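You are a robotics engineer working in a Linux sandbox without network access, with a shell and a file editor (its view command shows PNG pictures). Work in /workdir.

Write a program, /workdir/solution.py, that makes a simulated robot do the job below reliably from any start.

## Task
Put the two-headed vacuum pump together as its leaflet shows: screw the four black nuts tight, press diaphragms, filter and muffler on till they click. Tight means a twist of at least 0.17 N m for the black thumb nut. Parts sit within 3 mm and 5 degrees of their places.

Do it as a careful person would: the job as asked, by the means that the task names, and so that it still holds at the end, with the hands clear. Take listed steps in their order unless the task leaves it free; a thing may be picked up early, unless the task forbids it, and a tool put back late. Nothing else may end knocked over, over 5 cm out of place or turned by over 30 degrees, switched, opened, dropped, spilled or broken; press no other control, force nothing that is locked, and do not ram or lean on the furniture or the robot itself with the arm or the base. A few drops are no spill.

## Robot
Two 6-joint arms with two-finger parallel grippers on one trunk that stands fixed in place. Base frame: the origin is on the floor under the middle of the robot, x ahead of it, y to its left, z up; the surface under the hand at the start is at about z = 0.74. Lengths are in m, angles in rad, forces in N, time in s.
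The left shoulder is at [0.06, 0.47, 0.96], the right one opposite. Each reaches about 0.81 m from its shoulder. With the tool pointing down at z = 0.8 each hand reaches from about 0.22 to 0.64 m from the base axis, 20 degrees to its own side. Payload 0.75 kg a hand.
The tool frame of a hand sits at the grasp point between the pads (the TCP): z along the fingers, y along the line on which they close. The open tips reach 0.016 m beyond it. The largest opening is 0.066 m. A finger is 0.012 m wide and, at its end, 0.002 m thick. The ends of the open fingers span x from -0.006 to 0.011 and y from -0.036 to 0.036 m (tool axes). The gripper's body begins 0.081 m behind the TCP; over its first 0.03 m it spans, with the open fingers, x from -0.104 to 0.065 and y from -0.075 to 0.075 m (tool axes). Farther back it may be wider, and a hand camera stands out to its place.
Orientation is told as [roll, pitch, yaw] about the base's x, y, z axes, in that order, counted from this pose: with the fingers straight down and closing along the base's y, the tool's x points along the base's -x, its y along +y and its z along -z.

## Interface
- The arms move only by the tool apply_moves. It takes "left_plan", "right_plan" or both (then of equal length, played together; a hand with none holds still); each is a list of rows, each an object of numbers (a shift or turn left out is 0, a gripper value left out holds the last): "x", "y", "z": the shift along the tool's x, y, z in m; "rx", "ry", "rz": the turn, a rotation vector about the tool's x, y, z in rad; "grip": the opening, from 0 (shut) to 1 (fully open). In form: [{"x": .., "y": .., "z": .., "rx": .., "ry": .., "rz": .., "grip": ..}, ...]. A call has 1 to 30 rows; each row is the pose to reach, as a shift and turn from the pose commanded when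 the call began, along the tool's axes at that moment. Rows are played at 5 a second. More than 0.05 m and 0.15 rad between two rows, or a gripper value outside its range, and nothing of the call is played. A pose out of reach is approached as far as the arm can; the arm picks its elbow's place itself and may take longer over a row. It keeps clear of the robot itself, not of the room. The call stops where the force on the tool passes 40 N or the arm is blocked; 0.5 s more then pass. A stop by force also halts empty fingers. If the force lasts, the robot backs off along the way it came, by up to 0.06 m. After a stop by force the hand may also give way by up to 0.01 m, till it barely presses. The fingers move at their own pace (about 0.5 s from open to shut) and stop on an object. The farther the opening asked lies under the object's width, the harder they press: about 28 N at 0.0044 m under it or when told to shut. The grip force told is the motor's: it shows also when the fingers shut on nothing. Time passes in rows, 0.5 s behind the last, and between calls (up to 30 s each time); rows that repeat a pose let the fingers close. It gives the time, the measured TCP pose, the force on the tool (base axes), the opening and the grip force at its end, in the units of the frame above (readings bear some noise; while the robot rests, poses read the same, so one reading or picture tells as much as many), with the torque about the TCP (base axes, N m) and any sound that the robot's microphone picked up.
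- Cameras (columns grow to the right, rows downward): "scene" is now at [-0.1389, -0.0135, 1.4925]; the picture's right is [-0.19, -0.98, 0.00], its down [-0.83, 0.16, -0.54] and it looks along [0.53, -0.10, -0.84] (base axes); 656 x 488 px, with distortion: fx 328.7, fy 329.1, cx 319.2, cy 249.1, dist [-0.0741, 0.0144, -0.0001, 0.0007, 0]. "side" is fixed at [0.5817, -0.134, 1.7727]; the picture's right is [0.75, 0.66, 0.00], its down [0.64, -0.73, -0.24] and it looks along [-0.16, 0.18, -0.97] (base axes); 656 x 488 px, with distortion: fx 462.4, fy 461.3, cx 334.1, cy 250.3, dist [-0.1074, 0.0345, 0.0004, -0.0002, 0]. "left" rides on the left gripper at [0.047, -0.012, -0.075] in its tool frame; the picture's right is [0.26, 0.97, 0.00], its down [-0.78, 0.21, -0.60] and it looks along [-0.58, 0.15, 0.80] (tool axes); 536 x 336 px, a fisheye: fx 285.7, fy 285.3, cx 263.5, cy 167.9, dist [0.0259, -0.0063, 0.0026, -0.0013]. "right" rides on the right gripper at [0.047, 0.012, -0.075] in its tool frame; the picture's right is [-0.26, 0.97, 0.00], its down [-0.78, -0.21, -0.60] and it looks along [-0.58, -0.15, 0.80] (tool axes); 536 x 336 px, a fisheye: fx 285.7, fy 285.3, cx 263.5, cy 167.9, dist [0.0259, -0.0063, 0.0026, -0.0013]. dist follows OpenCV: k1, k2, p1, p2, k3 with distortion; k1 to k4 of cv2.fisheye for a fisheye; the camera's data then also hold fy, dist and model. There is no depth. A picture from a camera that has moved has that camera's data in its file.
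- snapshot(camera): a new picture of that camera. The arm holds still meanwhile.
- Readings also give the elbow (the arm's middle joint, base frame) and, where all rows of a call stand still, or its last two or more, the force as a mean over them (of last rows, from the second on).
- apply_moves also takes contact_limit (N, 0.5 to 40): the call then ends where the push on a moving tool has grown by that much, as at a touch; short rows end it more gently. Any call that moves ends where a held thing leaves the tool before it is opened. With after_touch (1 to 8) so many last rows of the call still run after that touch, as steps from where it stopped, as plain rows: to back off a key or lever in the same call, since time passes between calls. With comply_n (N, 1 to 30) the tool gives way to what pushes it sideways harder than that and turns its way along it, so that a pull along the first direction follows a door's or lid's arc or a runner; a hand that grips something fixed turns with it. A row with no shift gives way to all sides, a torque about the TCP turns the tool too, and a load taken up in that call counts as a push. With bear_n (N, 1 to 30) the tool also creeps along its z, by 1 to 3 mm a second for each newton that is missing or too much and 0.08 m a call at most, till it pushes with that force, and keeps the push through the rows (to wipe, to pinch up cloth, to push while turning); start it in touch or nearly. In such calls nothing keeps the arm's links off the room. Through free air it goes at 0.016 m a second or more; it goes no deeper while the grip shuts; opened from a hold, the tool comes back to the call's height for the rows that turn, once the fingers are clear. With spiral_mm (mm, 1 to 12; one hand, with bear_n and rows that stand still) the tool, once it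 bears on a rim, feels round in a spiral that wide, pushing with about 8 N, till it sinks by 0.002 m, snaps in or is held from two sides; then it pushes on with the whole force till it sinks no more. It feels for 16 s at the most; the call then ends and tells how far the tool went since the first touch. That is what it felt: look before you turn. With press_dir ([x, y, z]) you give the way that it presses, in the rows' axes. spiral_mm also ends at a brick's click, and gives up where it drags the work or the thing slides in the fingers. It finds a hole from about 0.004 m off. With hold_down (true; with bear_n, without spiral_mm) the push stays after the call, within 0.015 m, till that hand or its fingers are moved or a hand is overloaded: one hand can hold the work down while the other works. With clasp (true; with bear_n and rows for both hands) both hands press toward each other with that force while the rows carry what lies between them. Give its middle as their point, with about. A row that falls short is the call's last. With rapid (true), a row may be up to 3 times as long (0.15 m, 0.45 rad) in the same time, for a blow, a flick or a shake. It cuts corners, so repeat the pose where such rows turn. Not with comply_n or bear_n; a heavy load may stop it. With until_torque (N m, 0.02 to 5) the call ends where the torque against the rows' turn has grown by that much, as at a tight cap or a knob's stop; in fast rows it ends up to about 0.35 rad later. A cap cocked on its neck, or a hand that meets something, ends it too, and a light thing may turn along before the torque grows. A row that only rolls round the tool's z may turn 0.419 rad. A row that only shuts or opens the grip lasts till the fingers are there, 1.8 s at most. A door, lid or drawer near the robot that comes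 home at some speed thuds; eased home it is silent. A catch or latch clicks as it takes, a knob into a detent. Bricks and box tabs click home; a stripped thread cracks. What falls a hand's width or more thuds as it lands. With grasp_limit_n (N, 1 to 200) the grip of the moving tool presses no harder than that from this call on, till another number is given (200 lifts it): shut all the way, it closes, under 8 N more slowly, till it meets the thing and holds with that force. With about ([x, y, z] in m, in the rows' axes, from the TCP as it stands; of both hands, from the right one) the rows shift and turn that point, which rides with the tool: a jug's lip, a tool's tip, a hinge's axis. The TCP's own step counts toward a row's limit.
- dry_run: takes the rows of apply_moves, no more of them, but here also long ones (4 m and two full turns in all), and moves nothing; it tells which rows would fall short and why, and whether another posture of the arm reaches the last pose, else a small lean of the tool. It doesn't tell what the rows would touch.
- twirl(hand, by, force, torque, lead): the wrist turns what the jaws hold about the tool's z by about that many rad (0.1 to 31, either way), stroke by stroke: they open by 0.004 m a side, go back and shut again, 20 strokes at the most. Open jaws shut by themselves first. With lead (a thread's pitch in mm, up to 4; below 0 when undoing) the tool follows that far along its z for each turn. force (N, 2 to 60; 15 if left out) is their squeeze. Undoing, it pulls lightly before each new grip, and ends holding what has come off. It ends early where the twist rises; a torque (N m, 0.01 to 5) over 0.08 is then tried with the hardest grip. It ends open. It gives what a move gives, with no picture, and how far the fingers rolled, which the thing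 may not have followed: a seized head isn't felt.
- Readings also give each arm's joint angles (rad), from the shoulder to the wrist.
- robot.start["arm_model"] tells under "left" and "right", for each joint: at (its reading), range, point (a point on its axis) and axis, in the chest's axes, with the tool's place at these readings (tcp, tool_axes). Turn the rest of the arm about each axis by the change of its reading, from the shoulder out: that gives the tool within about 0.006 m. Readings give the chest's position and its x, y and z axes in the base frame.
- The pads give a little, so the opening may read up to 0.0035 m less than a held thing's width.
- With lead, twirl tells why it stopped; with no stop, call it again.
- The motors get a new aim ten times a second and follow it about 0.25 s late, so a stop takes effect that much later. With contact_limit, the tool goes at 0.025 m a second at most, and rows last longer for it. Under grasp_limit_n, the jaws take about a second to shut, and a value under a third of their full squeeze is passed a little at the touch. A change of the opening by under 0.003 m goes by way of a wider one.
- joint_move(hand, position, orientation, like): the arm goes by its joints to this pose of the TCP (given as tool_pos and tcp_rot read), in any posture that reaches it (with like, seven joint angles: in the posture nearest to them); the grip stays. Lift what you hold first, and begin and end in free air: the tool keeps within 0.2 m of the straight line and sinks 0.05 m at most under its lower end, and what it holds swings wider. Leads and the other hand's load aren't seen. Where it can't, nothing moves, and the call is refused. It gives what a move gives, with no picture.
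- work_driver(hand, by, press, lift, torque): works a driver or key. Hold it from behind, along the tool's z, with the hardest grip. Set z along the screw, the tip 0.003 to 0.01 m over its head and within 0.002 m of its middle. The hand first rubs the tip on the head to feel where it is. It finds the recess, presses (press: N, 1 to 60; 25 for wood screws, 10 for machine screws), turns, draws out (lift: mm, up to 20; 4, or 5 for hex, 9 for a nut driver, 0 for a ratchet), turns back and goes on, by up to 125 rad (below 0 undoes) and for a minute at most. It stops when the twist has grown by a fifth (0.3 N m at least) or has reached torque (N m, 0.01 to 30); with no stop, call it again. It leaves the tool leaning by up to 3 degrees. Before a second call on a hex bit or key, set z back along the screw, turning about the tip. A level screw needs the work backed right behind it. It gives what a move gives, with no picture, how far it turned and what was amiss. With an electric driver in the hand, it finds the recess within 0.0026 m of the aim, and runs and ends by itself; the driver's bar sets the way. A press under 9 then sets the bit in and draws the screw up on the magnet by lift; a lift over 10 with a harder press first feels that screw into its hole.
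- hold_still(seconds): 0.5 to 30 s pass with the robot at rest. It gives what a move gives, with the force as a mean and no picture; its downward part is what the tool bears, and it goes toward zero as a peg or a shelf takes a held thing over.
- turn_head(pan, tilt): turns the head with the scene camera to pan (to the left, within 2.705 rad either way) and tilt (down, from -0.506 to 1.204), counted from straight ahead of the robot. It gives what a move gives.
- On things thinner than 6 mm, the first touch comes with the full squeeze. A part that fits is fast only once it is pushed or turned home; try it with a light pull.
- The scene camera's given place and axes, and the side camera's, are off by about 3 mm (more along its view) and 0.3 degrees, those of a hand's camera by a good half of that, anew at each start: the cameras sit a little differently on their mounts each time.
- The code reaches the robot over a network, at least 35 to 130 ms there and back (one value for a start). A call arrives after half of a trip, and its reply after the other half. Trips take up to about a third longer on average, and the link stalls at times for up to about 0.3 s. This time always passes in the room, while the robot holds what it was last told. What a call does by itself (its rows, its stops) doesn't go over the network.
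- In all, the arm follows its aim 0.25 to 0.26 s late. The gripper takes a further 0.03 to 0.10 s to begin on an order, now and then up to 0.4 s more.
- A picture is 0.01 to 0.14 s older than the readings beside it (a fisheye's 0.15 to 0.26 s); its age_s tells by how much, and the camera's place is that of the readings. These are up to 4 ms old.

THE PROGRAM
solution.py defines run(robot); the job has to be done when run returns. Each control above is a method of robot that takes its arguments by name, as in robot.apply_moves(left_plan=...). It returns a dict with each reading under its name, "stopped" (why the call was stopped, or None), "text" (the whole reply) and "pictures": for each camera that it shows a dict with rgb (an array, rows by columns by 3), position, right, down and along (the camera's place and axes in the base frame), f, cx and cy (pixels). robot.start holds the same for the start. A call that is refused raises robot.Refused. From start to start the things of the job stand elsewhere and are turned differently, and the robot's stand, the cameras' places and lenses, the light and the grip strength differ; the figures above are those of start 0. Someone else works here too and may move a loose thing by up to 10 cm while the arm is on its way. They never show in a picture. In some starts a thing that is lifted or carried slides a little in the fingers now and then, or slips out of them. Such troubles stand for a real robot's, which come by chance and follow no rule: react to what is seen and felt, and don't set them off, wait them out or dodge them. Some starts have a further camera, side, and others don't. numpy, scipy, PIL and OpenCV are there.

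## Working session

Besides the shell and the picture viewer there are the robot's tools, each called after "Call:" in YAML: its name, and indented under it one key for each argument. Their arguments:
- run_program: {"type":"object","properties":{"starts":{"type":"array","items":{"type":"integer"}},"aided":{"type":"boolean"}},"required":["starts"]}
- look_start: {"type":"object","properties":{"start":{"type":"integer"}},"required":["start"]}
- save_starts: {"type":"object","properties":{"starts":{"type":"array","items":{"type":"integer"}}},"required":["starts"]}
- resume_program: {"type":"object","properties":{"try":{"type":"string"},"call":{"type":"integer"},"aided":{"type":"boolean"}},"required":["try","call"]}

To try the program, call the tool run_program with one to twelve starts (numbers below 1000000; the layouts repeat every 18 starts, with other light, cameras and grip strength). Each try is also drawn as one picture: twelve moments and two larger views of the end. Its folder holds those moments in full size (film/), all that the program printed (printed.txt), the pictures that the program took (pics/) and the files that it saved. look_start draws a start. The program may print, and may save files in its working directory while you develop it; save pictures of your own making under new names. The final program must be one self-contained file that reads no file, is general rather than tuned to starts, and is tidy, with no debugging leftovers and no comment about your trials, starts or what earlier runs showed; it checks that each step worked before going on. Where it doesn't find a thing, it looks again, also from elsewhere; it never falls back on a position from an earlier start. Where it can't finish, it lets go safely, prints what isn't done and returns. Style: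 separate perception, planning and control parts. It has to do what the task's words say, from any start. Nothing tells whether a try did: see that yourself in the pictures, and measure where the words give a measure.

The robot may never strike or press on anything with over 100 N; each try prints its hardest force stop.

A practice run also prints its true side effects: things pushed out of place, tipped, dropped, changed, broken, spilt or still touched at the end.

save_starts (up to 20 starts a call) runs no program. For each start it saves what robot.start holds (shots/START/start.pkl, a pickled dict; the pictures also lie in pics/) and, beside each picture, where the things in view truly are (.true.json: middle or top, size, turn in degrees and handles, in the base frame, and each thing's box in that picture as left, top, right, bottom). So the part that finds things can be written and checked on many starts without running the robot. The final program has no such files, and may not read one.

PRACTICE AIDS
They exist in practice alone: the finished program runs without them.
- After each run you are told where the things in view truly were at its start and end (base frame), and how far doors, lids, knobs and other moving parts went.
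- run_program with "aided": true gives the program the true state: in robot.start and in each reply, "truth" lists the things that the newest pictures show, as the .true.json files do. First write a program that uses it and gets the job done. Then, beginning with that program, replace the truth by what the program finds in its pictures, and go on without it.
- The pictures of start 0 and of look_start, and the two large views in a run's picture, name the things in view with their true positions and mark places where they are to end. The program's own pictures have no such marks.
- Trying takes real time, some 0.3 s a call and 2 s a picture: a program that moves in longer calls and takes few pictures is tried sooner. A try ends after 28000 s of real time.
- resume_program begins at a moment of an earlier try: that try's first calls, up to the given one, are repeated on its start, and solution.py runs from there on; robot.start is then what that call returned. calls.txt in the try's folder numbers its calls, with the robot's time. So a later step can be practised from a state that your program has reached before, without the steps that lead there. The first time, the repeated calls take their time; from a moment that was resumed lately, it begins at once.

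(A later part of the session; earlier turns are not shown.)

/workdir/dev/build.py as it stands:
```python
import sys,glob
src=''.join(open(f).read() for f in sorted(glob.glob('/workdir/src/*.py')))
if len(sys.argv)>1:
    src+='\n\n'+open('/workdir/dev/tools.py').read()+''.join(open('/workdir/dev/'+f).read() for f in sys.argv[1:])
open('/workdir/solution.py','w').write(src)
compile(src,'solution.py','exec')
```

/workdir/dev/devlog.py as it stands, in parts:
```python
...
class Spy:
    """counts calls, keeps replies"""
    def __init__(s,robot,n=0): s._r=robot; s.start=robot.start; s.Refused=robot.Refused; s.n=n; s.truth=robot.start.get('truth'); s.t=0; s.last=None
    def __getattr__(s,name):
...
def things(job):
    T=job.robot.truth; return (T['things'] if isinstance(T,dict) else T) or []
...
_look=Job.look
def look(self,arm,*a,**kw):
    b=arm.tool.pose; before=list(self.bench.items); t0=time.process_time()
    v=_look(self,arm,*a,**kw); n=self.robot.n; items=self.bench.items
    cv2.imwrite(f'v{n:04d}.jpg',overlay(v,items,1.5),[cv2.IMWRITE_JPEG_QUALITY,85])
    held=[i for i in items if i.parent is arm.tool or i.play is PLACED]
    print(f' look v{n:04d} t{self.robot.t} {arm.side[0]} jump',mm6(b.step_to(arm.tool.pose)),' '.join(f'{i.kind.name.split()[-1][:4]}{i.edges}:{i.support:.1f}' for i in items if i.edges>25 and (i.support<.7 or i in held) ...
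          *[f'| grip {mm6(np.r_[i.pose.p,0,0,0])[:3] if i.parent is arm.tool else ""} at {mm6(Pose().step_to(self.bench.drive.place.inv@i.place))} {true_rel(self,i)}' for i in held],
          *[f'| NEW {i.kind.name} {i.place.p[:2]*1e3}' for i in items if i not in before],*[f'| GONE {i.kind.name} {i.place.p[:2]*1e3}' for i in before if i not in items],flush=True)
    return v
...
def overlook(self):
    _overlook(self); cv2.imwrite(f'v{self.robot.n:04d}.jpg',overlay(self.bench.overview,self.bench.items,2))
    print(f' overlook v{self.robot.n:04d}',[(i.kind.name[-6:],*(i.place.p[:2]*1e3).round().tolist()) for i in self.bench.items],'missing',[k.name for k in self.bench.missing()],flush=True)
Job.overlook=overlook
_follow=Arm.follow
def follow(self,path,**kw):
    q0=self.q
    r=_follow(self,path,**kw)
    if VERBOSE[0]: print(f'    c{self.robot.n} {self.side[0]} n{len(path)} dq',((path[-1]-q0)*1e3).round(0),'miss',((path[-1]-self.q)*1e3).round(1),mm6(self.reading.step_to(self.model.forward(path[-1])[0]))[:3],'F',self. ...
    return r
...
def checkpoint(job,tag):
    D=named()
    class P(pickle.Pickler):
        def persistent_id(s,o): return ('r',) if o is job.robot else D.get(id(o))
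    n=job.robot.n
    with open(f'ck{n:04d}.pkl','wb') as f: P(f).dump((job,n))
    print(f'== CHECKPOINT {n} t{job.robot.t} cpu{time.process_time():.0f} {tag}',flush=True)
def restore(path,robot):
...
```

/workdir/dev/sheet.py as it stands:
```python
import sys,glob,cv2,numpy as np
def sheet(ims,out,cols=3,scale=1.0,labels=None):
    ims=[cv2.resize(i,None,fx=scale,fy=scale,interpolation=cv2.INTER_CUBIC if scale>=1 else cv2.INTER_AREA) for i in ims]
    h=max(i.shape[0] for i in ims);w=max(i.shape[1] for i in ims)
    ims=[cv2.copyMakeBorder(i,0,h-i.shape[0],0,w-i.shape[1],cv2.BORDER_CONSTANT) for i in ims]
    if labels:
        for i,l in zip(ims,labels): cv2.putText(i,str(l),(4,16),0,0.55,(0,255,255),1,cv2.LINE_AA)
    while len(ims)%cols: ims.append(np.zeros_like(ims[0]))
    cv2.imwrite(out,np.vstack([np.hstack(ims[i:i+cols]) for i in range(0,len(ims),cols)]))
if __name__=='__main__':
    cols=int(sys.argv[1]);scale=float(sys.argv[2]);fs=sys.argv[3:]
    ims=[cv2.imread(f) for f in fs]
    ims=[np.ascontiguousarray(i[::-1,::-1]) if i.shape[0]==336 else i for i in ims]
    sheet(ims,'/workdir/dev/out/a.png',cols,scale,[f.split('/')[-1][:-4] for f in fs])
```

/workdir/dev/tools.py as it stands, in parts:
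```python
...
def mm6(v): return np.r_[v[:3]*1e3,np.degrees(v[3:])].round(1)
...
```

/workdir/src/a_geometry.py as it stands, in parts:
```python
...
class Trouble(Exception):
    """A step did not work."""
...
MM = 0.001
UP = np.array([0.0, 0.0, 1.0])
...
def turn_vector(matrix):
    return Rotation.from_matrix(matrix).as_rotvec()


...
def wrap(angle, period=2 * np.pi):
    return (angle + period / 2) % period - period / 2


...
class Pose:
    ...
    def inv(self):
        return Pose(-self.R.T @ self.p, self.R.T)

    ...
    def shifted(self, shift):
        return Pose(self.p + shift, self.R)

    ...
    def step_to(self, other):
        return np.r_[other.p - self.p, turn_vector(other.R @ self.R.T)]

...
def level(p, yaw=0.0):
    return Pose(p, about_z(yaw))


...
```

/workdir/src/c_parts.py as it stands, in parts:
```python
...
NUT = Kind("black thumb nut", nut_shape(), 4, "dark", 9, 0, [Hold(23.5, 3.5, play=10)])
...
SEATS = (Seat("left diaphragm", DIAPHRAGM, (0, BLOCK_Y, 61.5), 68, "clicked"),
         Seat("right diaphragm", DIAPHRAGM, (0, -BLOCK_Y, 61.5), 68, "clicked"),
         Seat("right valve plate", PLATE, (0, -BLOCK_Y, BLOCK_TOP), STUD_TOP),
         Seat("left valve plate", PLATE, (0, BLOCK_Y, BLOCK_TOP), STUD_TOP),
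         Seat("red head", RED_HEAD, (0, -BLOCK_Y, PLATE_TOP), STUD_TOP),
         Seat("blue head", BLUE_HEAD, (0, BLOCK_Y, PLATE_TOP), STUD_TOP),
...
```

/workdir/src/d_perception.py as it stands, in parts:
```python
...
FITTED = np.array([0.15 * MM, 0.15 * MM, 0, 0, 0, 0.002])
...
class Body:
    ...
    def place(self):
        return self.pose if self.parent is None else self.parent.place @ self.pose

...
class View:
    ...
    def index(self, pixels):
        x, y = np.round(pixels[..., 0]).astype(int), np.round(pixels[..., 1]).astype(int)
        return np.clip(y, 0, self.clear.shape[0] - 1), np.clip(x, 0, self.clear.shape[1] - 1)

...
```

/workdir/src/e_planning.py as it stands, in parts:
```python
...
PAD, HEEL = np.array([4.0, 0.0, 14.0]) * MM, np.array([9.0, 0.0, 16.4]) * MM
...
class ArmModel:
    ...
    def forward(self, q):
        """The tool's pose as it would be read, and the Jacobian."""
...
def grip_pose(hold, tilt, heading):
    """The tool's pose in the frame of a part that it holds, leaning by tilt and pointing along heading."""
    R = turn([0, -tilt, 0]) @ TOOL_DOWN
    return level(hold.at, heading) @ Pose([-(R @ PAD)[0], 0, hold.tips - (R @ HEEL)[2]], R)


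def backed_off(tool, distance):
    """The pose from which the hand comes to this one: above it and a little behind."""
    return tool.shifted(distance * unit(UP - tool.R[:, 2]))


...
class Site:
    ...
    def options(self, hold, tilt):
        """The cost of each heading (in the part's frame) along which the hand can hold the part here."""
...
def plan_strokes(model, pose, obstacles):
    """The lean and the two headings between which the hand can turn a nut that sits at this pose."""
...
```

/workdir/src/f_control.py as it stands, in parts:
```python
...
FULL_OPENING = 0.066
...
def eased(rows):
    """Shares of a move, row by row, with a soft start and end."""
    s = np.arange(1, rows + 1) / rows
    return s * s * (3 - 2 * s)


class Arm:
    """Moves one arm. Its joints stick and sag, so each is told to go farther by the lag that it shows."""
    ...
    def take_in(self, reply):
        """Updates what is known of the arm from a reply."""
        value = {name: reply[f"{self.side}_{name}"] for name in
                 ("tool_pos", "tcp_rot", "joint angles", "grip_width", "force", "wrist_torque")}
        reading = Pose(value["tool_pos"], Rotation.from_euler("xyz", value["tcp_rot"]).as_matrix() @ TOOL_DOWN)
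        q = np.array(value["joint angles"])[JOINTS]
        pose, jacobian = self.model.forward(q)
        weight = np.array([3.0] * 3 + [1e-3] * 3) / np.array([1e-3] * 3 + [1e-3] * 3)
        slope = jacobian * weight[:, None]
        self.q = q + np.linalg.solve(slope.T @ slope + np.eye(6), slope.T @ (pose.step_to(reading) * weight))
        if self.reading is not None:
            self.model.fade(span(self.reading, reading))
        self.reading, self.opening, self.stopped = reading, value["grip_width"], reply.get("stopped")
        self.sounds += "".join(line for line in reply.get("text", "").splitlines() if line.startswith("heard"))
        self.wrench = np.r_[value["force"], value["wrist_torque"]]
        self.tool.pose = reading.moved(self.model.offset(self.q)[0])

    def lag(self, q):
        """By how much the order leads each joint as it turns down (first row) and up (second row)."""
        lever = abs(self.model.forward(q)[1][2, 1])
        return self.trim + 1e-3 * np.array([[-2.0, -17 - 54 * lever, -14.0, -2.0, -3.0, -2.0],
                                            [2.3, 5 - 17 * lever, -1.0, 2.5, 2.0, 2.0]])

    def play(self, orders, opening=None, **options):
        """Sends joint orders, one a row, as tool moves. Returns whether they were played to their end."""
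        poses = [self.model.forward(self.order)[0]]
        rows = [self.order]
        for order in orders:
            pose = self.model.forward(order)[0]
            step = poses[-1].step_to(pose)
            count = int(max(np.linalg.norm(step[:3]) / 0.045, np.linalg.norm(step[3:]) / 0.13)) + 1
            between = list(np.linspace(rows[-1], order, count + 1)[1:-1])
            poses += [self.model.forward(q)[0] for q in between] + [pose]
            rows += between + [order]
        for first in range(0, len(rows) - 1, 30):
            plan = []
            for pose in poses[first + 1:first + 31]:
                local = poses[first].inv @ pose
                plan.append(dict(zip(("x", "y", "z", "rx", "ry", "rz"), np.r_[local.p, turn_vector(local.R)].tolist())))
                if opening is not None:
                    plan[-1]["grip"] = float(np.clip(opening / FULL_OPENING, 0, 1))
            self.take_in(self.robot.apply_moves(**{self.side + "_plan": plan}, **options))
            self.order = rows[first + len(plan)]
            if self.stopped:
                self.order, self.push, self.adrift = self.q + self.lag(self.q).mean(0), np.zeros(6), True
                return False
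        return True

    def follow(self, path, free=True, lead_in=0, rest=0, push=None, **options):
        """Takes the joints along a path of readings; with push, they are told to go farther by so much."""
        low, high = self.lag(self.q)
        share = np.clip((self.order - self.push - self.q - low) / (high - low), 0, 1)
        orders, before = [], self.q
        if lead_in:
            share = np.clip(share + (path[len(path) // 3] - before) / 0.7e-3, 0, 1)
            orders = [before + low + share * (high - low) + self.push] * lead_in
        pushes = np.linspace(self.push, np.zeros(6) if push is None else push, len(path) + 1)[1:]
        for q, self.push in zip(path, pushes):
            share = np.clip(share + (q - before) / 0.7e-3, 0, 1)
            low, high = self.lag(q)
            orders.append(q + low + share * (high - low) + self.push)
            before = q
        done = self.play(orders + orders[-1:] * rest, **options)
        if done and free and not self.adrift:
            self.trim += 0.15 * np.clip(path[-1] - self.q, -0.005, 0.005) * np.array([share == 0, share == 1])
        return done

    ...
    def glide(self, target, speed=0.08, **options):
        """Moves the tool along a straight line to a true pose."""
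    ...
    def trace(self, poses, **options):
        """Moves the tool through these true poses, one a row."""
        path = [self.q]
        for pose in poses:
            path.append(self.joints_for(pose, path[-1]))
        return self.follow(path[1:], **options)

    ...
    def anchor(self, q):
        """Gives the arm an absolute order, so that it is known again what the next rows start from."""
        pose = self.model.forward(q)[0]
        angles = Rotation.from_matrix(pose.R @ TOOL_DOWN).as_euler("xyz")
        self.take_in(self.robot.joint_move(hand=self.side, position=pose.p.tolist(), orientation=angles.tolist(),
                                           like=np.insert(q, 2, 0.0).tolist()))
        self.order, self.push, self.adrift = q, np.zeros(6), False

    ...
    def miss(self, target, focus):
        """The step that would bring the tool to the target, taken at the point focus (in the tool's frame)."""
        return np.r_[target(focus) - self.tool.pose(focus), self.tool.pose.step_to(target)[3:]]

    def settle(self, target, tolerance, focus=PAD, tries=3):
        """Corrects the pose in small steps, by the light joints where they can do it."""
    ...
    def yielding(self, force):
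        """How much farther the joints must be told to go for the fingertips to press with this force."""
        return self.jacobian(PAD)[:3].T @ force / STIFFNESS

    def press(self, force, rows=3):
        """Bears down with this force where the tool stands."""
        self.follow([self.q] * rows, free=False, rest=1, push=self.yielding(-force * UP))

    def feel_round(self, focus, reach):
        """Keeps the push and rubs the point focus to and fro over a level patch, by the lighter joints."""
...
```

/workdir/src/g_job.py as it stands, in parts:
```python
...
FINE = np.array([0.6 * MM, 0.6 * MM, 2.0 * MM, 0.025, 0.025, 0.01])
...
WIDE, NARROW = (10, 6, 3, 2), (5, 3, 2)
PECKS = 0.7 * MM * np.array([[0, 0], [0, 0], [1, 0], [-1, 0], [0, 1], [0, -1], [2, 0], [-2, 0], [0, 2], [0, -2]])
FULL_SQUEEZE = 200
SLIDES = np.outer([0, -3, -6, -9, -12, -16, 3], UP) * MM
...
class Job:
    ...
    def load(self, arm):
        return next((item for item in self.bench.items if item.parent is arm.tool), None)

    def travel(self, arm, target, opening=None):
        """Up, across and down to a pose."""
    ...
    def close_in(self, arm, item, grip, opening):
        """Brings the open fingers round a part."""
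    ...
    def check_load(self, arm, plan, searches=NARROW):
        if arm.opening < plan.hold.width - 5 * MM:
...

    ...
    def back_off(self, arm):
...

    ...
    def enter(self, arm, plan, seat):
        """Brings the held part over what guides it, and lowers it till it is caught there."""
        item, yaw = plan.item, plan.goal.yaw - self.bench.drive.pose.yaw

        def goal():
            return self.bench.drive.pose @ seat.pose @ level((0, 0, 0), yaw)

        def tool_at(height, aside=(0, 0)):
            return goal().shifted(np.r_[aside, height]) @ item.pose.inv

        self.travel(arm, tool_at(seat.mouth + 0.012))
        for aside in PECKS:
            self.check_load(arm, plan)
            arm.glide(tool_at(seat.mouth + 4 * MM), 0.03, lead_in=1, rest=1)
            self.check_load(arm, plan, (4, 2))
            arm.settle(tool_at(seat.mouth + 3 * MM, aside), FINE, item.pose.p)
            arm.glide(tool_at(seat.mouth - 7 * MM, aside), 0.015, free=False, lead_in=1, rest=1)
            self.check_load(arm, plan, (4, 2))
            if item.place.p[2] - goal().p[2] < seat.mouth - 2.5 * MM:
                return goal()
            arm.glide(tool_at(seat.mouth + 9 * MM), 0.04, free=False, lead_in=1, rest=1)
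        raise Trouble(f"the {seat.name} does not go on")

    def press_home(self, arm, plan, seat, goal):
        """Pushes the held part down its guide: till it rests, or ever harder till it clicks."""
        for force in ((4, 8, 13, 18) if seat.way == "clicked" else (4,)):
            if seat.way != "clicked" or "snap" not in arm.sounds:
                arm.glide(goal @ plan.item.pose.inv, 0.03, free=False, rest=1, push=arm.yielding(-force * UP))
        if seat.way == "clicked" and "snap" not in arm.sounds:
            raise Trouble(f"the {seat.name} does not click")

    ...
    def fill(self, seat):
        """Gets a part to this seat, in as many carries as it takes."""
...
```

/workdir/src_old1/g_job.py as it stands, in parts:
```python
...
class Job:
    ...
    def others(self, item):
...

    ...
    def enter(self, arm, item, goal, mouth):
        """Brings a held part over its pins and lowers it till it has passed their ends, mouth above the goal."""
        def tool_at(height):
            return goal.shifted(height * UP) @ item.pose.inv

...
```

```bash
cd /workdir; grep -v overlook runs/017_start1/printed.txt | sed -e 's/ jump \[[^]]*\]//' -e 's/ \(driv\|plat\|head\)[0-9]*:[0-9.]*//g' | cut -c1-190 | head -52
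```

```text
 look v0312 t369.0 l
 look v0314 t370.8 l
 look v0318 t374.2 l
 look v0321 t376.7 l nut37:1.0 | grip [ 7.4  0.1 20.7] at [-100.8  180.7   16.4    0.9    0.5    5.6] TRUE [-99. 178.  16.] yaw -9 tilt 0
 look v0324 t382.0 l nut36:1.0 | grip [ 7.5  0.2 20.9] at [ 39.5  69.3 114.7   0.3   0.1  59.7] TRUE [ 39.  68. 114.] yaw 45 tilt 1
== CHECKPOINT 324 t382.0 cpu3 hover
 look v0326 t383.9 l nut36:1.0 | grip [ 7.5  0.2 20.9] at [ 40.4  70.6 105.4   0.3  -0.3  60.1] TRUE [ 40.  70. 104.] yaw 45 tilt 2
TRIAL (0, 0) [ 40.   71.  102.2] [39.7 69.8 99.5] [39.7 71.2 94.4] None [ 4.5  -2.7   5.8  -0.11  0.19 -0.05]
 look v0332 t389.5 l nut36:0.9 | grip [ 7.6  0.2 21. ] at [40.  71.3 94.4  0.9  0.5 60.2] TRUE [40. 70. 94.] yaw 44 tilt 0
 look v0336 t394.0 l nut36:1.0 | grip [ 7.6  0.2 21.1] at [35.9 73.2 95.2  1.6  0.6 60. ] TRUE [39. 70. 94.] yaw 40 tilt 0
TRIAL (0, 0) [36.6 73.  95.3] [38.  72.4 94.9] [38.6 72.1 94.7] None [12.4  -9.8  12.5   0.44  0.6  -0.01]
 look v0342 t399.9 l nut35:1.0 | grip [ 7.7  0.2 21.2] at [39.9 71.4 94.5  0.9  0.3 60. ] TRUE [40. 70. 94.] yaw 41 tilt 0
 look v0346 t404.1 l nut36:1.0 | grip [ 7.7  0.2 21.2] at [37.1 72.9 95.3  1.6  0.2 60.1] TRUE [39. 71. 94.] yaw 40 tilt 0
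TRIAL (1, 0) [37.7 72.5 95.3] [38.6 72.3 94.9] [38.9 72.1 94.8] None [-17.9   16.4    7.2   -0.14  -0.08   0.09]
 look v0352 t410.0 l nut36:0.9 | grip [ 7.8  0.3 21.3] at [39.8 71.4 94.5  1.1  0.3 60.1] TRUE [39. 71. 94.] yaw 40 tilt 0
 look v0356 t414.1 l nut36:1.0 | grip [ 7.8  0.3 21.3] at [36.1 73.3 95.3  1.4  0.4 59.8] TRUE [40. 70. 94.] yaw 39 tilt 0
TRIAL (-1, 0) [37.8 72.7 95.3] [37.5 72.7 94.9] [37.6 72.6 94.8] None [-17.2   16.2    4.    -0.29  -0.42   0.03]
 look v0362 t420.1 l nut35:1.0 | grip [ 7.9  0.3 21.4] at [39.6 71.7 94.6  1.1  0.4 60. ] TRUE [41. 69. 94.] yaw 39 tilt 0
 look v0366 t424.2 l nut35:1.0 | grip [ 7.9  0.3 21.5] at [39.  72.2 95.1  1.3  0.5 59.6] TRUE [40. 71. 94.] yaw 39 tilt 0
TRIAL (0, 1) [38.8 72.1 95.3] [39.  72.  95.2] [38.9 72.  95.2] None [ 2.7  -1.1  -9.7  -0.31 -0.26 -0.04]
 look v0372 t429.9 l nut35:1.0 | grip [ 8.   0.3 21.6] at [39.7 71.5 94.7  0.6  0.6 60.1] TRUE [40. 71. 94.] yaw 40 tilt 0
 look v0376 t434.1 l nut35:1.0 | grip [ 8.   0.4 21.6] at [37.5 72.5 94.9  1.2  0.4 60.3] TRUE [39. 70. 94.] yaw 39 tilt 0
TRIAL (0, -1) [38.4 72.  95.2] [38.8 71.9 95. ] [38.5 72.  95. ] None [ 14.   -10.9   -8.1   -0.08  -0.11   0.02]
 look v0382 t439.7 l nut35:1.0 | grip [ 8.1  0.4 21.8] at [39.8 71.6 94.5  0.8  0.4 59.7] TRUE [40. 70. 94.] yaw 39 tilt 0
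 look v0386 t444.1 l nut35:1.0 | grip [ 8.1  0.4 21.8] at [39.1 71.9 95.7  0.9 -0.1 59.8] TRUE [39. 69. 96.] yaw 38 tilt 1
TRIAL (2, 0) [40.7 70.8 95.9] [41.3 71.9 93.4] [41.4 71.8 93.2] None [-4.7   6.6   6.    0.04  0.13  0.03]
 look v0392 t450.0 l nut36:1.0 | grip [ 8.2  0.4 21.9] at [40.2 71.4 94.1  1.1  0.5 60.3] TRUE [40. 69. 94.] yaw 38 tilt 0
 look v0396 t454.1 l nut36:1.0 | grip [ 8.3  0.5 22. ] at [37.5 72.5 94.8  1.2  0.3 59.6] TRUE [40. 70. 94.] yaw 37 tilt 0
TRIAL (-2, 0) [37.2 72.6 94.9] [37.6 72.3 94.8] [37.4 72.5 94.9] None [ 18.4  -14.7   -7.6    0.34   0.3    0.05]
 look v0402 t459.8 l nut35:1.0 | grip [ 8.4  0.5 22.1] at [38.  72.2 94.7  0.9  0.1 60. ] TRUE [40. 70. 94.] yaw 37 tilt 0
 look v0406 t463.9 l nut35:1.0 | grip [ 8.4  0.5 22.2] at [38.7 72.2 95.2  1.1  0.1 59.5] TRUE [40. 70. 94.] yaw 37 tilt 0
TRIAL (0, 2) [39.7 72.1 95.1] [40.  71.9 94.4] [40.  71.8 94.4] None [ 12.   -10.6  -10.7   -0.15  -0.18  -0.05]
 look v0412 t469.7 l nut35:1.0 | grip [ 8.6  0.5 22.3] at [40.  71.4 94.3  0.6  0.3 60.1] TRUE [40. 70. 94.] yaw 38 tilt 0
 look v0416 t473.8 l nut35:1.0 | grip [ 8.6  0.5 22.4] at [39.6 71.8 94.5  1.   0.2 60. ] TRUE [39. 70. 94.] yaw 38 tilt 0
TRIAL (0, -2) [38.6 72.2 94.5] [39.2 71.8 94.4] [38.9 72.  94.5] None [ 13.6   -8.4  -12.2   -0.15  -0.18  -0.08]
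 look v0422 t479.6 l nut35:1.0 | grip [ 8.7  0.5 22.5] at [39.8 71.6 94.3  0.7  0.3 60.1] TRUE [40. 69. 94.] yaw 38 tilt 0
 look v0426 t484.0 l nut36:1.0 | grip [ 8.9  0.5 22.6] at [38.8 71.9 96.7  0.4 -0.6 59.7] TRUE [38. 71. 96.] yaw 39 tilt 2
TRIAL (2, 2) [38.5 71.5 97.4] [40.2 73.6 93.1] [40.4 73.5 93.1] None [-21.1   18.4    6.2   -0.11  -0.09  -0.09]
 look v0432 t489.8 l nut36:1.0 | grip [ 9.1  0.6 23. ] at [39.8 71.8 94.2  1.2  0.8 60. ] TRUE [40. 70. 94.] yaw 38 tilt 0
   ! call 435 t=495.0 stopped in row 6 (left hand): the force on the tool passed its limit at 40 N (the readings are from after the stop); the commanded pose is now the measured one ['stoppe
 look v0436 t495.0 l nut37:1.0 | grip [ 9.3  0.6 23.3] at [37.4 72.8 94.7  1.   0.1 60.2] TRUE [40. 70. 94.] yaw 37 tilt 0
TRIAL (-2, -2) [37.2 72.7 95.2] [37.4 72.7 95.1] [37.3 72.7 95. ] None [ 8.   -5.5  -5.7  -0.21 -0.19  0.01]
 look v0442 t500.6 l nut37:1.0 | grip [ 9.3  0.6 23.3] at [39.1 72.2 94.8  0.8 -0.2 59.2] TRUE [40. 70. 94.] yaw 37 tilt 0
 look v0446 t504.8 l nut37:1.0 | grip [ 9.4  0.6 23.4] at [38.  72.6 95.5  0.9 -0.  59.3] TRUE [40. 70. 95.] yaw 37 tilt 1
   ! call 450 t=509.4 stopped in row 3 (left hand): the force on the tool passed its limit at 40 N (the readings are from after the stop); the commanded pose is now the measured one ['stoppe
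TRIAL (0, 3) [38.6 72.6 95.2] [39.6 72.4 94.1] [39.4 72.5 94. ] None [ 9.8  -8.6   8.8   0.25  0.37  0.02]
 look v0452 t510.8 l nut37:1.0 | grip [ 9.5  0.6 23.5] at [39.7 71.7 94.2  0.8  0.5 59.5] TRUE [40. 70. 94.] yaw 37 tilt 0
 look v0456 t514.9 l nut37:1.0 | grip [ 9.5  0.6 23.5] at [39.  72.4 94.7  1.1  0.3 59.5] TRUE [39. 70. 94.] yaw 37 tilt 0
TRIAL (0, -3) [38.9 72.2 95. ] [39.3 72.1 94.8] [39.3 72.2 94.8] None [ 15.8  -12.2   -3.1    0.25   0.19   0.05]
 look v0462 t520.9 l nut38:1.0 | grip [ 9.6  0.6 23.7] at [39.6 71.9 94.3  0.6  0.1 60. ] TRUE [40. 70. 94.] yaw 37 tilt 0
END calls 464 t 523.5 cpu 8.786647682
```

```bash
cd /workdir
python3 - <<'E'
def sub(f,a,b,n=1):
    s=open(f).read(); assert s.count(a)>=1,(f,a); open(f,'w').write(s.replace(a,b) if n==0 else s.replace(a,b,n))
F='src/f_control.py'
s=open(F).read()
a=s.index('    def play(self'); b=s.index('    def follow(self')
s=s[:a]+'''    def play(self, orders, opening=None, **options):
        """Sends joint orders as tool moves, with one opening for all or one for each. Returns whether all were played."""
        rows, grips = [self.order], [None]
        longest = 3.0 if options.get("rapid") else 1.0
        for order, grip in zip(orders, np.broadcast_to(opening, len(orders))):
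            step = self.model.forward(rows[-1])[0].step_to(self.model.forward(order)[0])
            count = int(max(np.linalg.norm(step[:3]) / 0.045, np.linalg.norm(step[3:]) / 0.13) / longest) + 1
            rows += list(np.linspace(rows[-1], order, count + 1)[1:])
            grips += [grip] * count
        poses = [self.model.forward(q)[0] for q in rows]
        for first in range(0, len(rows) - 1, 30):
            plan = []
            for pose, grip in zip(poses[first + 1:first + 31], grips[first + 1:]):
                local = poses[first].inv @ pose
                plan.append(dict(zip(("x", "y", "z", "rx", "ry", "rz"), np.r_[local.p, turn_vector(local.R)].tolist())))
                if grip is not None:
                    plan[-1]["grip"] = float(np.clip(grip / FULL_OPENING, 0, 1))
            self.take_in(self.robot.apply_moves(**{self.side + "_plan": plan}, **options))
            self.order = rows[first + len(plan)]
            if self.stopped:
                self.order, self.push, self.adrift = self.q + self.lag(self.q).mean(0), np.zeros(6), True
                return False
        return True

'''+s[b:]
open(F,'w').write(s)
sub(F,'''"grip_width", "force", "wrist_torque")}''','''"grip_width", "grip_force", "force", "wrist_torque")}''')
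sub(F,'''        self.wrench = np.r_[value["force"], value["wrist_torque"]]
''','''        self.wrench, self.squeeze = np.r_[value["force"], value["wrist_torque"]], value["grip_force"]
''')
sub(F,'''        pushes = np.linspace(self.push, np.zeros(6) if push is None else push, len(path) + 1)[1:]
''','''        if np.ndim(push) < 2:
            push = np.linspace(self.push, np.zeros(6) if push is None else push, len(path) + 1)[1:]
''')
sub(F,'zip(path, pushes)','zip(path, push)')
G='src/g_job.py'
s=open(G).read()
a=s.index('        self.travel(arm, tool_at(seat.mouth + 0.012))'); b=s.index('    def press_home')
s=s[:a]+'''        def caught():
            return "snap" in arm.sounds or item.place.p[2] - goal().p[2] < seat.mouth - 2.5 * MM

        self.travel(arm, tool_at(seat.mouth + 0.016))
        for _ in range(4):
            self.check_load(arm, plan)
            arm.glide(tool_at(seat.mouth + 4 * MM), 0.03, lead_in=1, rest=1)
            self.check_load(arm, plan, (4, 2))
            arm.settle(tool_at(seat.mouth + 3 * MM), FINE, item.pose.p)
            arm.glide(tool_at(seat.mouth - 2.5 * MM), 0.015, free=False, lead_in=1)
            arm.press(3)
            for reach in (1.5 * MM, 3 * MM):
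                if not caught():
                    arm.feel_round(item.pose.p, reach)
            if caught():
                return goal()
            arm.follow([arm.q] * 2, free=False)
            arm.glide(tool_at(seat.mouth + 9 * MM), 0.04, free=False, lead_in=1, rest=1)
        raise Trouble(f"the {seat.name} does not go on")

'''+s[b:]
s=s.replace('''        def tool_at(height, aside=(0, 0)):
            return goal().shifted(np.r_[aside, height]) @ item.pose.inv''','''        def tool_at(height):
            return goal().shifted(height * UP) @ item.pose.inv''')
s=s.replace('''PECKS = 0.7 * MM * np.array([[0, 0], [0, 0], [1, 0], [-1, 0], [0, 1], [0, -1], [2, 0], [-2, 0], [0, 2], [0, -2]])
''','')
open(G,'w').write(s)
D='dev/devlog.py'
sub(D,"s.t=0; s.last=None","s.t=0; s.last=None; s.w0=time.time()")
sub(D,"cpu{time.process_time():.0f} {tag}","cpu{time.process_time():.0f} wall{time.time()-job.robot.w0:.0f} {tag}")
sub(D,"_follow=Arm.follow","""def spy_on(name):
    f=getattr(Arm,name)
    def g(self,*a,**k):
        r=f(self,*a,**k); job=JOB[0]; it=job.load(self)
        if it: print(f'    {name} c{job.robot.n}',a[-1] if name!='settle' else r,(job.bench.drive.place.inv(it.place.p)*1e3).round(1),'F',self.wrench[:3].round())
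        return r
    setattr(Arm,name,g)
JOB=[None]
for _n in ('press','feel_round','settle'): spy_on(_n)
_assemble=Job.assemble
_follow=Arm.follow""")
sub(D,"""def look(self,arm,*a,**kw):
""","""def look(self,arm,*a,**kw):
    JOB[0]=self
""")
E
cat > dev/x8.py <<'E'
RESUME='/workdir/runs/014_start1/ck0305.pkl'
def nut_truth(self,nut):
    T=things(self); D=[t for t in T if t['name']=='pump drive']; C=[t for t in T if 'nut' in t['name'] and t['centre'][2]>0.8]
    return [(t['foot_top_z'][0],t['yaw'],t['tilt']) for t in C],[(t['centre'][:2],t['yaw']) for t in D]
def assemble(self):
    robot=self.robot; JOB[0]=self
    for s in self.filled.values(): s.play=FITTED
    self.bench.items.remove(self.filled[SEATS[3]])
    a=self.arms[0]; a.glide(backed_off(a.tool.pose,0.03),free=False); a.anchor(a.q); self.overlook()
    seat=SEATS[8]; self.fill(seat); nut=self.filled[seat]; arm=self.busy; hold=NUT.holds[0]
    tilt,first,last=plan_strokes(arm.model,nut.place,self.bench.others(nut)); print('strokes',np.degrees([tilt,first,last]))
    grip=grip_pose(hold,tilt,0)
    def tool_at(h): return level(nut.place.p,h)@grip
    nut.play=np.array([.05*MM,.05*MM,.7*MM,0,0,0])
    self.close_in(arm,nut,nut.place.inv@tool_at(first),hold.opening)
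    def stroke(force,pace,back=True):
        nf=int(abs(first-last)/pace)+2; nb=int(abs(first-last)/pace/1.3)+2
        hb=list(last+(first-last)*eased(nb)) if back else []
        hf=list(first+(last-first)*eased(nf))
        shut=24*MM-4.4*MM*force/28
        H=[last]*back+hb+[first]+hf
        op=[hold.opening]*(back+len(hb))+[shut]*(1+len(hf))
        y=arm.yielding(-1.5*UP)
        push=np.outer([0]*(back+len(hb)+1)+[1]*len(hf),y)
        t0,w0=robot.t,time.time()
        arm.trace([tool_at(h) for h in H],free=False,opening=op,push=push,rapid=True)
        tau=arm.model.forward(arm.q)[1].T@arm.wrench
        print(f'STROKE c{robot.n} f{force} p{pace} dt{robot.t-t0:.1f} wall{time.time()-w0:.1f} w{arm.opening*1e3:.1f} sq{arm.squeeze} tau',tau[[0,3,4,5]],'Tz',arm.wrench[5],'miss',mm6(arm.miss(tool_at(last),PAD)))
    stall=0; old=None; force=12; k=0
    while k<45:
        stroke(force,(0.12,0.18,0.25)[min(k//4,2)] if k<12 else 0.18,k>0); k+=1
        self.look(arm); T=nut_truth(self,nut); print('      ',T)
        if T[0] and old is not None and abs(wrap(T[0][0][1]-old,360))<30: stall+=1; force=(12,12,16,20,28,28,28,28)[stall]
        if stall>=5: break
        old=T[0][0][1] if T[0] else None
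    arm.follow([arm.q]*2,free=False); arm.grip(hold.opening); self.back_off(arm)
Job.assemble=assemble
E
python3 dev/build.py devlog.py x8.py
```

```text
(no output)
```

Call:
resume_program:
  try: "014_start1"
  call: 305
  aided: true

```text
start 1: the program ran to its end; ended at 570 s after 96 calls; force stops 0; side effects: none; picture: runs/018_start1/film.png
truly, at the start (base frame, m): valve plate middle [0.532, 0.132, 0.745], turned -92.0 degrees; blue pump head middle [0.51, -0.309, 0.752], turned -103.0 degrees; valve plate middle [0.535, -0.211, 0.745], turned -70.0 degrees; red pump head middle [0.534, 0.237, 0.752], turned -82.0 degrees; link pipe middle [0.405, -0.034, 0.753], turned -84.0 degrees; pump diaphragm middle [0.668, 0.112, 0.747], turned -74.0 degrees; black thumb nut middle [0.366, 0.068, 0.747], turned -98.0 degrees; black thumb nut middle [0.439, 0.155, 0.747], turned -99.0 degrees; pump diaphragm middle [0.65, -0.146, 0.747], turned -109.0 degrees; black thumb nut middle [0.353, -0.056, 0.747], turned -96.0 degrees; black thumb nut middle [0.325, -0.123, 0.747], turned -89.0 degrees; inlet filter middle [0.616, -0.333, 0.76], turned -118.0 degrees; exhaust muffler middle [0.625, 0.212, 0.755], turned -84.0 degrees; pump drive middle [0.54, -0.025, 0.79], turned -90.0 degrees
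truly, at the end (base frame, m): valve plate middle [0.629, -0.03, 0.749], turned -160.0 degrees; blue pump head middle [0.54, 0.044, 0.828], turned -90.0 degrees; valve plate middle [0.538, -0.095, 0.811], turned -90.0 degrees; red pump head middle [0.538, -0.095, 0.828], turned -90.0 degrees; link pipe middle [0.4, -0.067, 0.753], turned -69.0 degrees; pump diaphragm middle [0.539, 0.045, 0.808], turned -106.0 degrees; black thumb nut middle [0.366, 0.068, 0.747], turned -98.0 degrees; black thumb nut middle [0.439, 0.155, 0.747], turned -99.0 degrees; black thumb nut middle [0.353, -0.056, 0.747], turned -96.0 degrees; black thumb nut middle [0.579, -0.095, 0.835], turned 177.0 degrees; inlet filter middle [0.616, -0.333, 0.76], turned -118.0 degrees; exhaust muffler middle [0.625, 0.212, 0.755], turned -84.0 degrees; pump drive middle [0.539, -0.025, 0.79], turned -90.0 degrees; vacuum pump leaflet middle [0.814, -0.025, 0.873], turned -90.0 degrees; cup stem middle [0.56, -0.445, 0.769], turned 90.0 degrees; cup stem middle [0.6, -0.445, 0.769], turned 90.0 degrees
)
STROKE c380 f12 p0.18 dt5.9 wall14.0 w23.2 sq6.3 tau [-2.4  -0.1   5.55 -0.01] Tz 0.12 miss [ 1.  -0.7  2.1 -0.1 -0.5 -0.1]
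 look v0381 t520.8 r jump [ 0. -0.  0. -0. -0.  0.] driv61:0.3 nut42:0.6
       ([(0.829, 93.0, 0)], [([0.539, -0.024], -90.0)])
STROKE c382 f12 p0.18 dt5.6 wall13.4 w23.2 sq4.3 tau [-1.94  0.1   5.4   0.02] Tz 0.1 miss [ 0.4 -0.3  1.9 -0.1 -0.3 -0.2]
 look v0383 t526.4 r jump [ 0.   0.   0.1  0.  -0.   0. ] driv55:0.3 nut42:0.6
       ([(0.828, 4.0, 0)], [([0.539, -0.024], -90.0)])
STROKE c384 f12 p0.18 dt5.6 wall13.7 w23.2 sq4.0 tau [-2.27 -0.06  5.48 -0.01] Tz 0.13 miss [ 1.3 -0.5  1.6 -0.1 -0.5 -0.2]
 look v0385 t532.0 r jump [ 0.  0.  0. -0. -0. -0.] driv64:0.2 nut41:0.6
       ([(0.828, -86.0, 0)], [([0.539, -0.024], -90.0)])
STROKE c386 f12 p0.18 dt5.5 wall11.0 w23.6 sq6.2 tau [-2.    0.17  5.62 -0.01] Tz 0.15 miss [ 1.9 -0.6  1.8  0.2 -0.2 -0.2]
 look v0387 t537.5 r jump [0.  0.  0.1 0.  0.  0. ] driv66:0.3 head234:0.7 nut42:0.5
       ([(0.828, -158.0, 0)], [([0.539, -0.024], -90.0)])
STROKE c388 f12 p0.18 dt5.8 wall10.9 w23.1 sq7.0 tau [-1.62  0.22  5.71 -0.03] Tz 0.16 miss [ 2.4 -0.8  2.9  0.2 -0.2 -0.3]
 look v0389 t543.3 r jump [-0.   0.  -0.1 -0.  -0.  -0. ] driv73:0.3 head237:0.6 nut41:0.6
       ([(0.828, -175.0, 0)], [([0.539, -0.024], -90.0)])
STROKE c390 f12 p0.18 dt5.6 wall11.8 w23.1 sq7.4 tau [-1.85  0.16  5.6  -0.04] Tz 0.18 miss [ 3.9 -1.1  2.8  0.2 -0.7 -0.5]
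 look v0391 t548.9 r jump [ 0.   0.   0.1  0.  -0.  -0. ] driv81:0.3 head235:0.7 nut42:0.6
       ([(0.828, -176.0, 0)], [([0.539, -0.025], -90.0)])
STROKE c392 f16 p0.18 dt5.7 wall10.8 w23.1 sq8.2 tau [-1.58  0.2   5.77 -0.07] Tz 0.2 miss [ 1.7 -0.2  2.7  0.1 -0.3 -0.4]
 look v0393 t554.6 r jump [ 0.1  0.1 -0.1  0.   0.  -0. ] driv70:0.5 head240:0.5 nut41:0.5
       ([(0.828, -176.0, 0)], [([0.539, -0.025], -90.0)])
STROKE c394 f20 p0.18 dt5.4 wall10.5 w22.9 sq12.6 tau [-2.17  0.15  5.74 -0.03] Tz 0.18 miss [ 2.1 -0.5  3.1  0.1 -0.5 -0.2]
 look v0395 t560.0 r jump [ 0.1  0.   0.  -0.   0.   0. ] driv72:0.4 head237:0.6 nut40:0.5
       ([(0.828, -178.0, 0)], [([0.539, -0.025], -90.0)])
STROKE c396 f28 p0.18 dt5.6 wall10.4 w22.9 sq18.6 tau [-1.57  0.21  5.48 -0.05] Tz 0.19 miss [ 1.8 -0.3  2.8  0.2 -0.2 -0.2]
 look v0397 t565.6 r jump [ 0.  0.  0. -0.  0.  0.] driv68:0.4 head238:0.6 nut40:0.5
       ([(0.828, 177.0, 0)], [([0.539, -0.025], -90.0)])
 look v0401 t569.5 r jump [-0.2 -0.1 -0.3 -0.   0.  -0.1] driv26:0.3
END calls 401 t 569.5 cpu 21.266983236
```

```bash
cd /workdir; grep -v overlook runs/018_start1/printed.txt | sed -e 's/ jump \[[^]]*\]//' | cut -c1-190 | awk '/STROKE/{s=1; printf "%s", $0; next} s&&/look/{next} {print}' | head -64
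```

```text
== CHECKPOINT 309 t361.9 cpu2 wall8 far right nut: black thumb nut from [ 328. -126.] R cost 3 tilt 20 hold 0 to [584. -98. 828.]
 look v0313 t371.5 r driv59:0.6
 look v0315 t373.1 r 
 look v0318 t375.4 r 
 look v0321 t377.9 r driv28:0.6 nut43:1.0 | grip [ 6.8 -0.1 20.4] at [-213.7  -95.8   15.3   -0.6    2.   136.5] TRUE [-212.  -99.   15.] yaw 3 tilt 0
 look v0324 t384.1 r driv170:0.3 head162:0.6 nut42:1.0 | grip [ 7.  -0.1 21.1] at [ 40.  -71.7 114.3   0.1   0.8  60. ] TRUE [ 40. -72. 114.] yaw -72 tilt 1
 look v0326 t386.0 r driv181:0.3 head142:0.5 head121:0.6 nut41:0.9 | grip [ 7.  -0.2 21.1] at [ 40.5 -71.2 104.9  -0.3   0.3  59.9] TRUE [ 40. -72. 104.] yaw -71 tilt 2
    settle c327 True [ 39.6 -70.6 103.3] F [1. 1. 5.]
    press c329 3 [ 41.  -69.4  94.1] F [14.  7.  7.]
 look v0333 t393.6 r driv163:0.3 nut60:0.7 | grip  at [ 40.5 -70.3  94.1   0.1   0.2  60. ] TRUE [ 41. -70.  94.] yaw -71 tilt 0
strokes [ 24.   83.3 -12.7]
 look v0335 t398.1 r driv135:0.6 head38:0.5
 look v0337 t399.9 r driv93:0.7 head40:0.6
 look v0339 t401.7 r driv86:0.6 head43:0.6
STROKE c340 f12 p0.12 dt4.4 wall10.7 w23.4 sq8.7 tau [-2.39  0.01  5.39  0.03] Tz 0.12 miss [ 0.5 -0.9  0.9  0.4  0.3 -0.3]       ([(0.834, 103.0, 0)], [([0.539, -0.024], -90.0)])
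STROKE c342 f12 p0.12 dt7.3 wall14.8 w22.9 sq6.6 tau [-2.68 -0.13  5.12  0.02] Tz 0.12 miss [ 1.1 -0.9  1.5 -0.1 -0.1 -0.1]       ([(0.833, 7.0, 0)], [([0.539, -0.024], -90.0)])
STROKE c344 f12 p0.12 dt7.0 wall14.9 w22.9 sq3.6 tau [-1.64  0.15  5.81  0.  ] Tz 0.12 miss [ 1.6 -1.   1.3 -0.  -0.4 -0.3]       ([(0.833, -86.0, 0)], [([0.539, -0.024], -90.0)])
STROKE c346 f12 p0.12 dt7.0 wall14.8 w23.0 sq3.2 tau [-1.52  0.23  5.59  0.01] Tz 0.1 miss [ 1.3 -1.   1.8 -0.1 -0.1 -0.3]       ([(0.833, -175.0, 0)], [([0.539, -0.024], -90.0)])
STROKE c348 f12 p0.18 dt5.7 wall12.1 w22.9 sq3.8 tau [-1.75  0.18  5.67  0.  ] Tz 0.1 miss [ 1.2 -1.   1.  -0.2 -0.4 -0.5]       ([(0.833, 94.0, 0)], [([0.539, -0.024], -90.0)])
STROKE c350 f12 p0.18 dt5.8 wall10.8 w23.0 sq3.3 tau [-1.86  0.23  5.32  0.01] Tz 0.13 miss [ 1.5 -0.7  1.7 -0.1 -0.2 -0.2]       ([(0.832, 5.0, 0)], [([0.539, -0.024], -90.0)])
STROKE c352 f12 p0.18 dt5.8 wall12.6 w22.9 sq3.9 tau [-2.26  0.    5.64  0.  ] Tz 0.11 miss [ 0.9 -0.7  1.5 -0.1 -0.1 -0. ]       ([(0.832, -87.0, 0)], [([0.539, -0.024], -90.0)])
STROKE c354 f12 p0.18 dt5.7 wall11.1 w23.0 sq3.4 tau [-2.02  0.14  5.2   0.02] Tz 0.12 miss [ 1.  -0.6  2.2 -0.1 -0.4 -0.2]       ([(0.832, -175.0, 0)], [([0.539, -0.024], -90.0)])
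STROKE c356 f12 p0.25 dt4.7 wall8.8 w22.9 sq3.7 tau [-2.36 -0.03  5.21 -0.  ] Tz 0.14 miss [ 0.6 -1.1  2.4  0.   0.  -0.1]       ([(0.832, 95.0, 0)], [([0.539, -0.024], -90.0)])
STROKE c358 f12 p0.25 dt4.9 wall11.3 w22.9 sq4.1 tau [-1.97  0.1   5.44  0.02] Tz 0.11 miss [ 0.8 -0.7  1.7 -0.2 -0.1 -0.1]       ([(0.831, 4.0, 0)], [([0.539, -0.024], -90.0)])
STROKE c360 f12 p0.25 dt4.6 wall11.2 w22.9 sq4.3 tau [-1.45  0.29  5.18  0.05] Tz 0.08 miss [ 1.7 -1.1  1.2 -0.1 -0.1 -0.3]       ([(0.831, -86.0, 0)], [([0.539, -0.024], -90.0)])
STROKE c362 f12 p0.25 dt4.5 wall9.9 w23.5 sq5.0 tau [-2.5  -0.1   4.94  0.01] Tz 0.11 miss [ 0.6 -0.4  1.8 -0.1 -0.1 -0.2]       ([(0.831, -174.0, 0)], [([0.539, -0.024], -90.0)])
STROKE c364 f12 p0.18 dt5.8 wall13.5 w23.1 sq4.4 tau [-1.49  0.2   5.07 -0.02] Tz 0.15 miss [ 1.4 -0.6  1.9 -0.3 -0.4 -0.3]       ([(0.831, 94.0, 0)], [([0.539, -0.024], -90.0)])
STROKE c366 f12 p0.18 dt5.7 wall10.7 w23.1 sq3.8 tau [-2.1   0.03  5.62  0.  ] Tz 0.13 miss [ 1.3 -0.6  1.2  0.  -0.1 -0.2]       ([(0.83, 4.0, 0)], [([0.539, -0.024], -90.0)])
STROKE c368 f12 p0.18 dt5.7 wall13.2 w23.2 sq6.5 tau [-2.21  0.03  5.16 -0.01] Tz 0.14 miss [ 1.  -0.7  3.9 -0.1 -0.  -0.3]       ([(0.83, -86.0, 0)], [([0.539, -0.024], -90.0)])
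STROKE c370 f12 p0.18 dt5.8 wall13.2 w23.3 sq3.9 tau [-2.06  0.08  5.41  0.01] Tz 0.11 miss [ 1.  -0.5  1.6 -0.1 -0.  -0.2]       ([(0.83, -176.0, 0)], [([0.539, -0.024], -90.0)])
STROKE c372 f12 p0.18 dt5.6 wall12.9 w23.3 sq3.8 tau [-2.17  0.08  5.63  0.01] Tz 0.12 miss [ 0.5 -0.5  1.9 -0.  -0.2 -0.1]       ([(0.83, 93.0, 0)], [([0.539, -0.024], -90.0)])
STROKE c374 f12 p0.18 dt5.9 wall13.0 w23.3 sq3.6 tau [-2.05 -0.    5.44  0.01] Tz 0.1 miss [ 0.8 -0.5  1.5  0.1 -0.1 -0.2]       ([(0.829, 4.0, 0)], [([0.539, -0.024], -90.0)])
STROKE c376 f12 p0.18 dt5.6 wall14.3 w23.2 sq6.9 tau [-2.76 -0.11  5.15  0.04] Tz 0.09 miss [ 0.6 -0.4  1.6 -0.3 -0.4 -0.1]       ([(0.829, -88.0, 0)], [([0.539, -0.024], -90.0)])
STROKE c378 f12 p0.18 dt5.7 wall13.4 w23.0 sq3.8 tau [-2.09  0.04  5.73  0.02] Tz 0.08 miss [ 1.2 -0.8  2.4  0.1 -0.4 -0.2]       ([(0.829, -177.0, 0)], [([0.539, -0.024], -90.0)])
STROKE c380 f12 p0.18 dt5.9 wall14.0 w23.2 sq6.3 tau [-2.4  -0.1   5.55 -0.01] Tz 0.12 miss [ 1.  -0.7  2.1 -0.1 -0.5 -0.1]       ([(0.829, 93.0, 0)], [([0.539, -0.024], -90.0)])
STROKE c382 f12 p0.18 dt5.6 wall13.4 w23.2 sq4.3 tau [-1.94  0.1   5.4   0.02] Tz 0.1 miss [ 0.4 -0.3  1.9 -0.1 -0.3 -0.2]       ([(0.828, 4.0, 0)], [([0.539, -0.024], -90.0)])
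STROKE c384 f12 p0.18 dt5.6 wall13.7 w23.2 sq4.0 tau [-2.27 -0.06  5.48 -0.01] Tz 0.13 miss [ 1.3 -0.5  1.6 -0.1 -0.5 -0.2]       ([(0.828, -86.0, 0)], [([0.539, -0.024], -90.0)])
STROKE c386 f12 p0.18 dt5.5 wall11.0 w23.6 sq6.2 tau [-2.    0.17  5.62 -0.01] Tz 0.15 miss [ 1.9 -0.6  1.8  0.2 -0.2 -0.2]       ([(0.828, -158.0, 0)], [([0.539, -0.024], -90.0)])
STROKE c388 f12 p0.18 dt5.8 wall10.9 w23.1 sq7.0 tau [-1.62  0.22  5.71 -0.03] Tz 0.16 miss [ 2.4 -0.8  2.9  0.2 -0.2 -0.3]       ([(0.828, -175.0, 0)], [([0.539, -0.024], -90.0)])
STROKE c390 f12 p0.18 dt5.6 wall11.8 w23.1 sq7.4 tau [-1.85  0.16  5.6  -0.04] Tz 0.18 miss [ 3.9 -1.1  2.8  0.2 -0.7 -0.5]       ([(0.828, -176.0, 0)], [([0.539, -0.025], -90.0)])
STROKE c392 f16 p0.18 dt5.7 wall10.8 w23.1 sq8.2 tau [-1.58  0.2   5.77 -0.07] Tz 0.2 miss [ 1.7 -0.2  2.7  0.1 -0.3 -0.4]       ([(0.828, -176.0, 0)], [([0.539, -0.025], -90.0)])
STROKE c394 f20 p0.18 dt5.4 wall10.5 w22.9 sq12.6 tau [-2.17  0.15  5.74 -0.03] Tz 0.18 miss [ 2.1 -0.5  3.1  0.1 -0.5 -0.2]       ([(0.828, -178.0, 0)], [([0.539, -0.025], -90.0)])
STROKE c396 f28 p0.18 dt5.6 wall10.4 w22.9 sq18.6 tau [-1.57  0.21  5.48 -0.05] Tz 0.19 miss [ 1.8 -0.3  2.8  0.2 -0.2 -0.2]       ([(0.828, 177.0, 0)], [([0.539, -0.025], -90.0)])
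END calls 401 t 569.5 cpu 21.266983236
```

```bash
cd /workdir/runs/018_start1; ls v*.jpg | tr '\n' ' '; python3 ../../dev/sheet.py 2 1 v0397.jpg v0401.jpg $(ls v*.jpg | sed -n '7p;10p')
```

```text
v0309.jpg v0313.jpg v0315.jpg v0318.jpg v0321.jpg v0324.jpg v0326.jpg v0333.jpg v0335.jpg v0337.jpg v0339.jpg v0341.jpg v0343.jpg v0345.jpg v0347.jpg v0349.jpg v0351.jpg v0353.jpg v0355.jpg v0357.jpg v0359.jpg v0361.jpg v0363.jpg v0365.jpg v0367.jpg v0369.jpg v0371.jpg v0373.jpg v0375.jpg v0377.jpg v0379.jpg v0381.jpg v0383.jpg v0385.jpg v0387.jpg v0389.jpg v0391.jpg v0393.jpg v0395.jpg v0397.jpg v0401.jpg 
```

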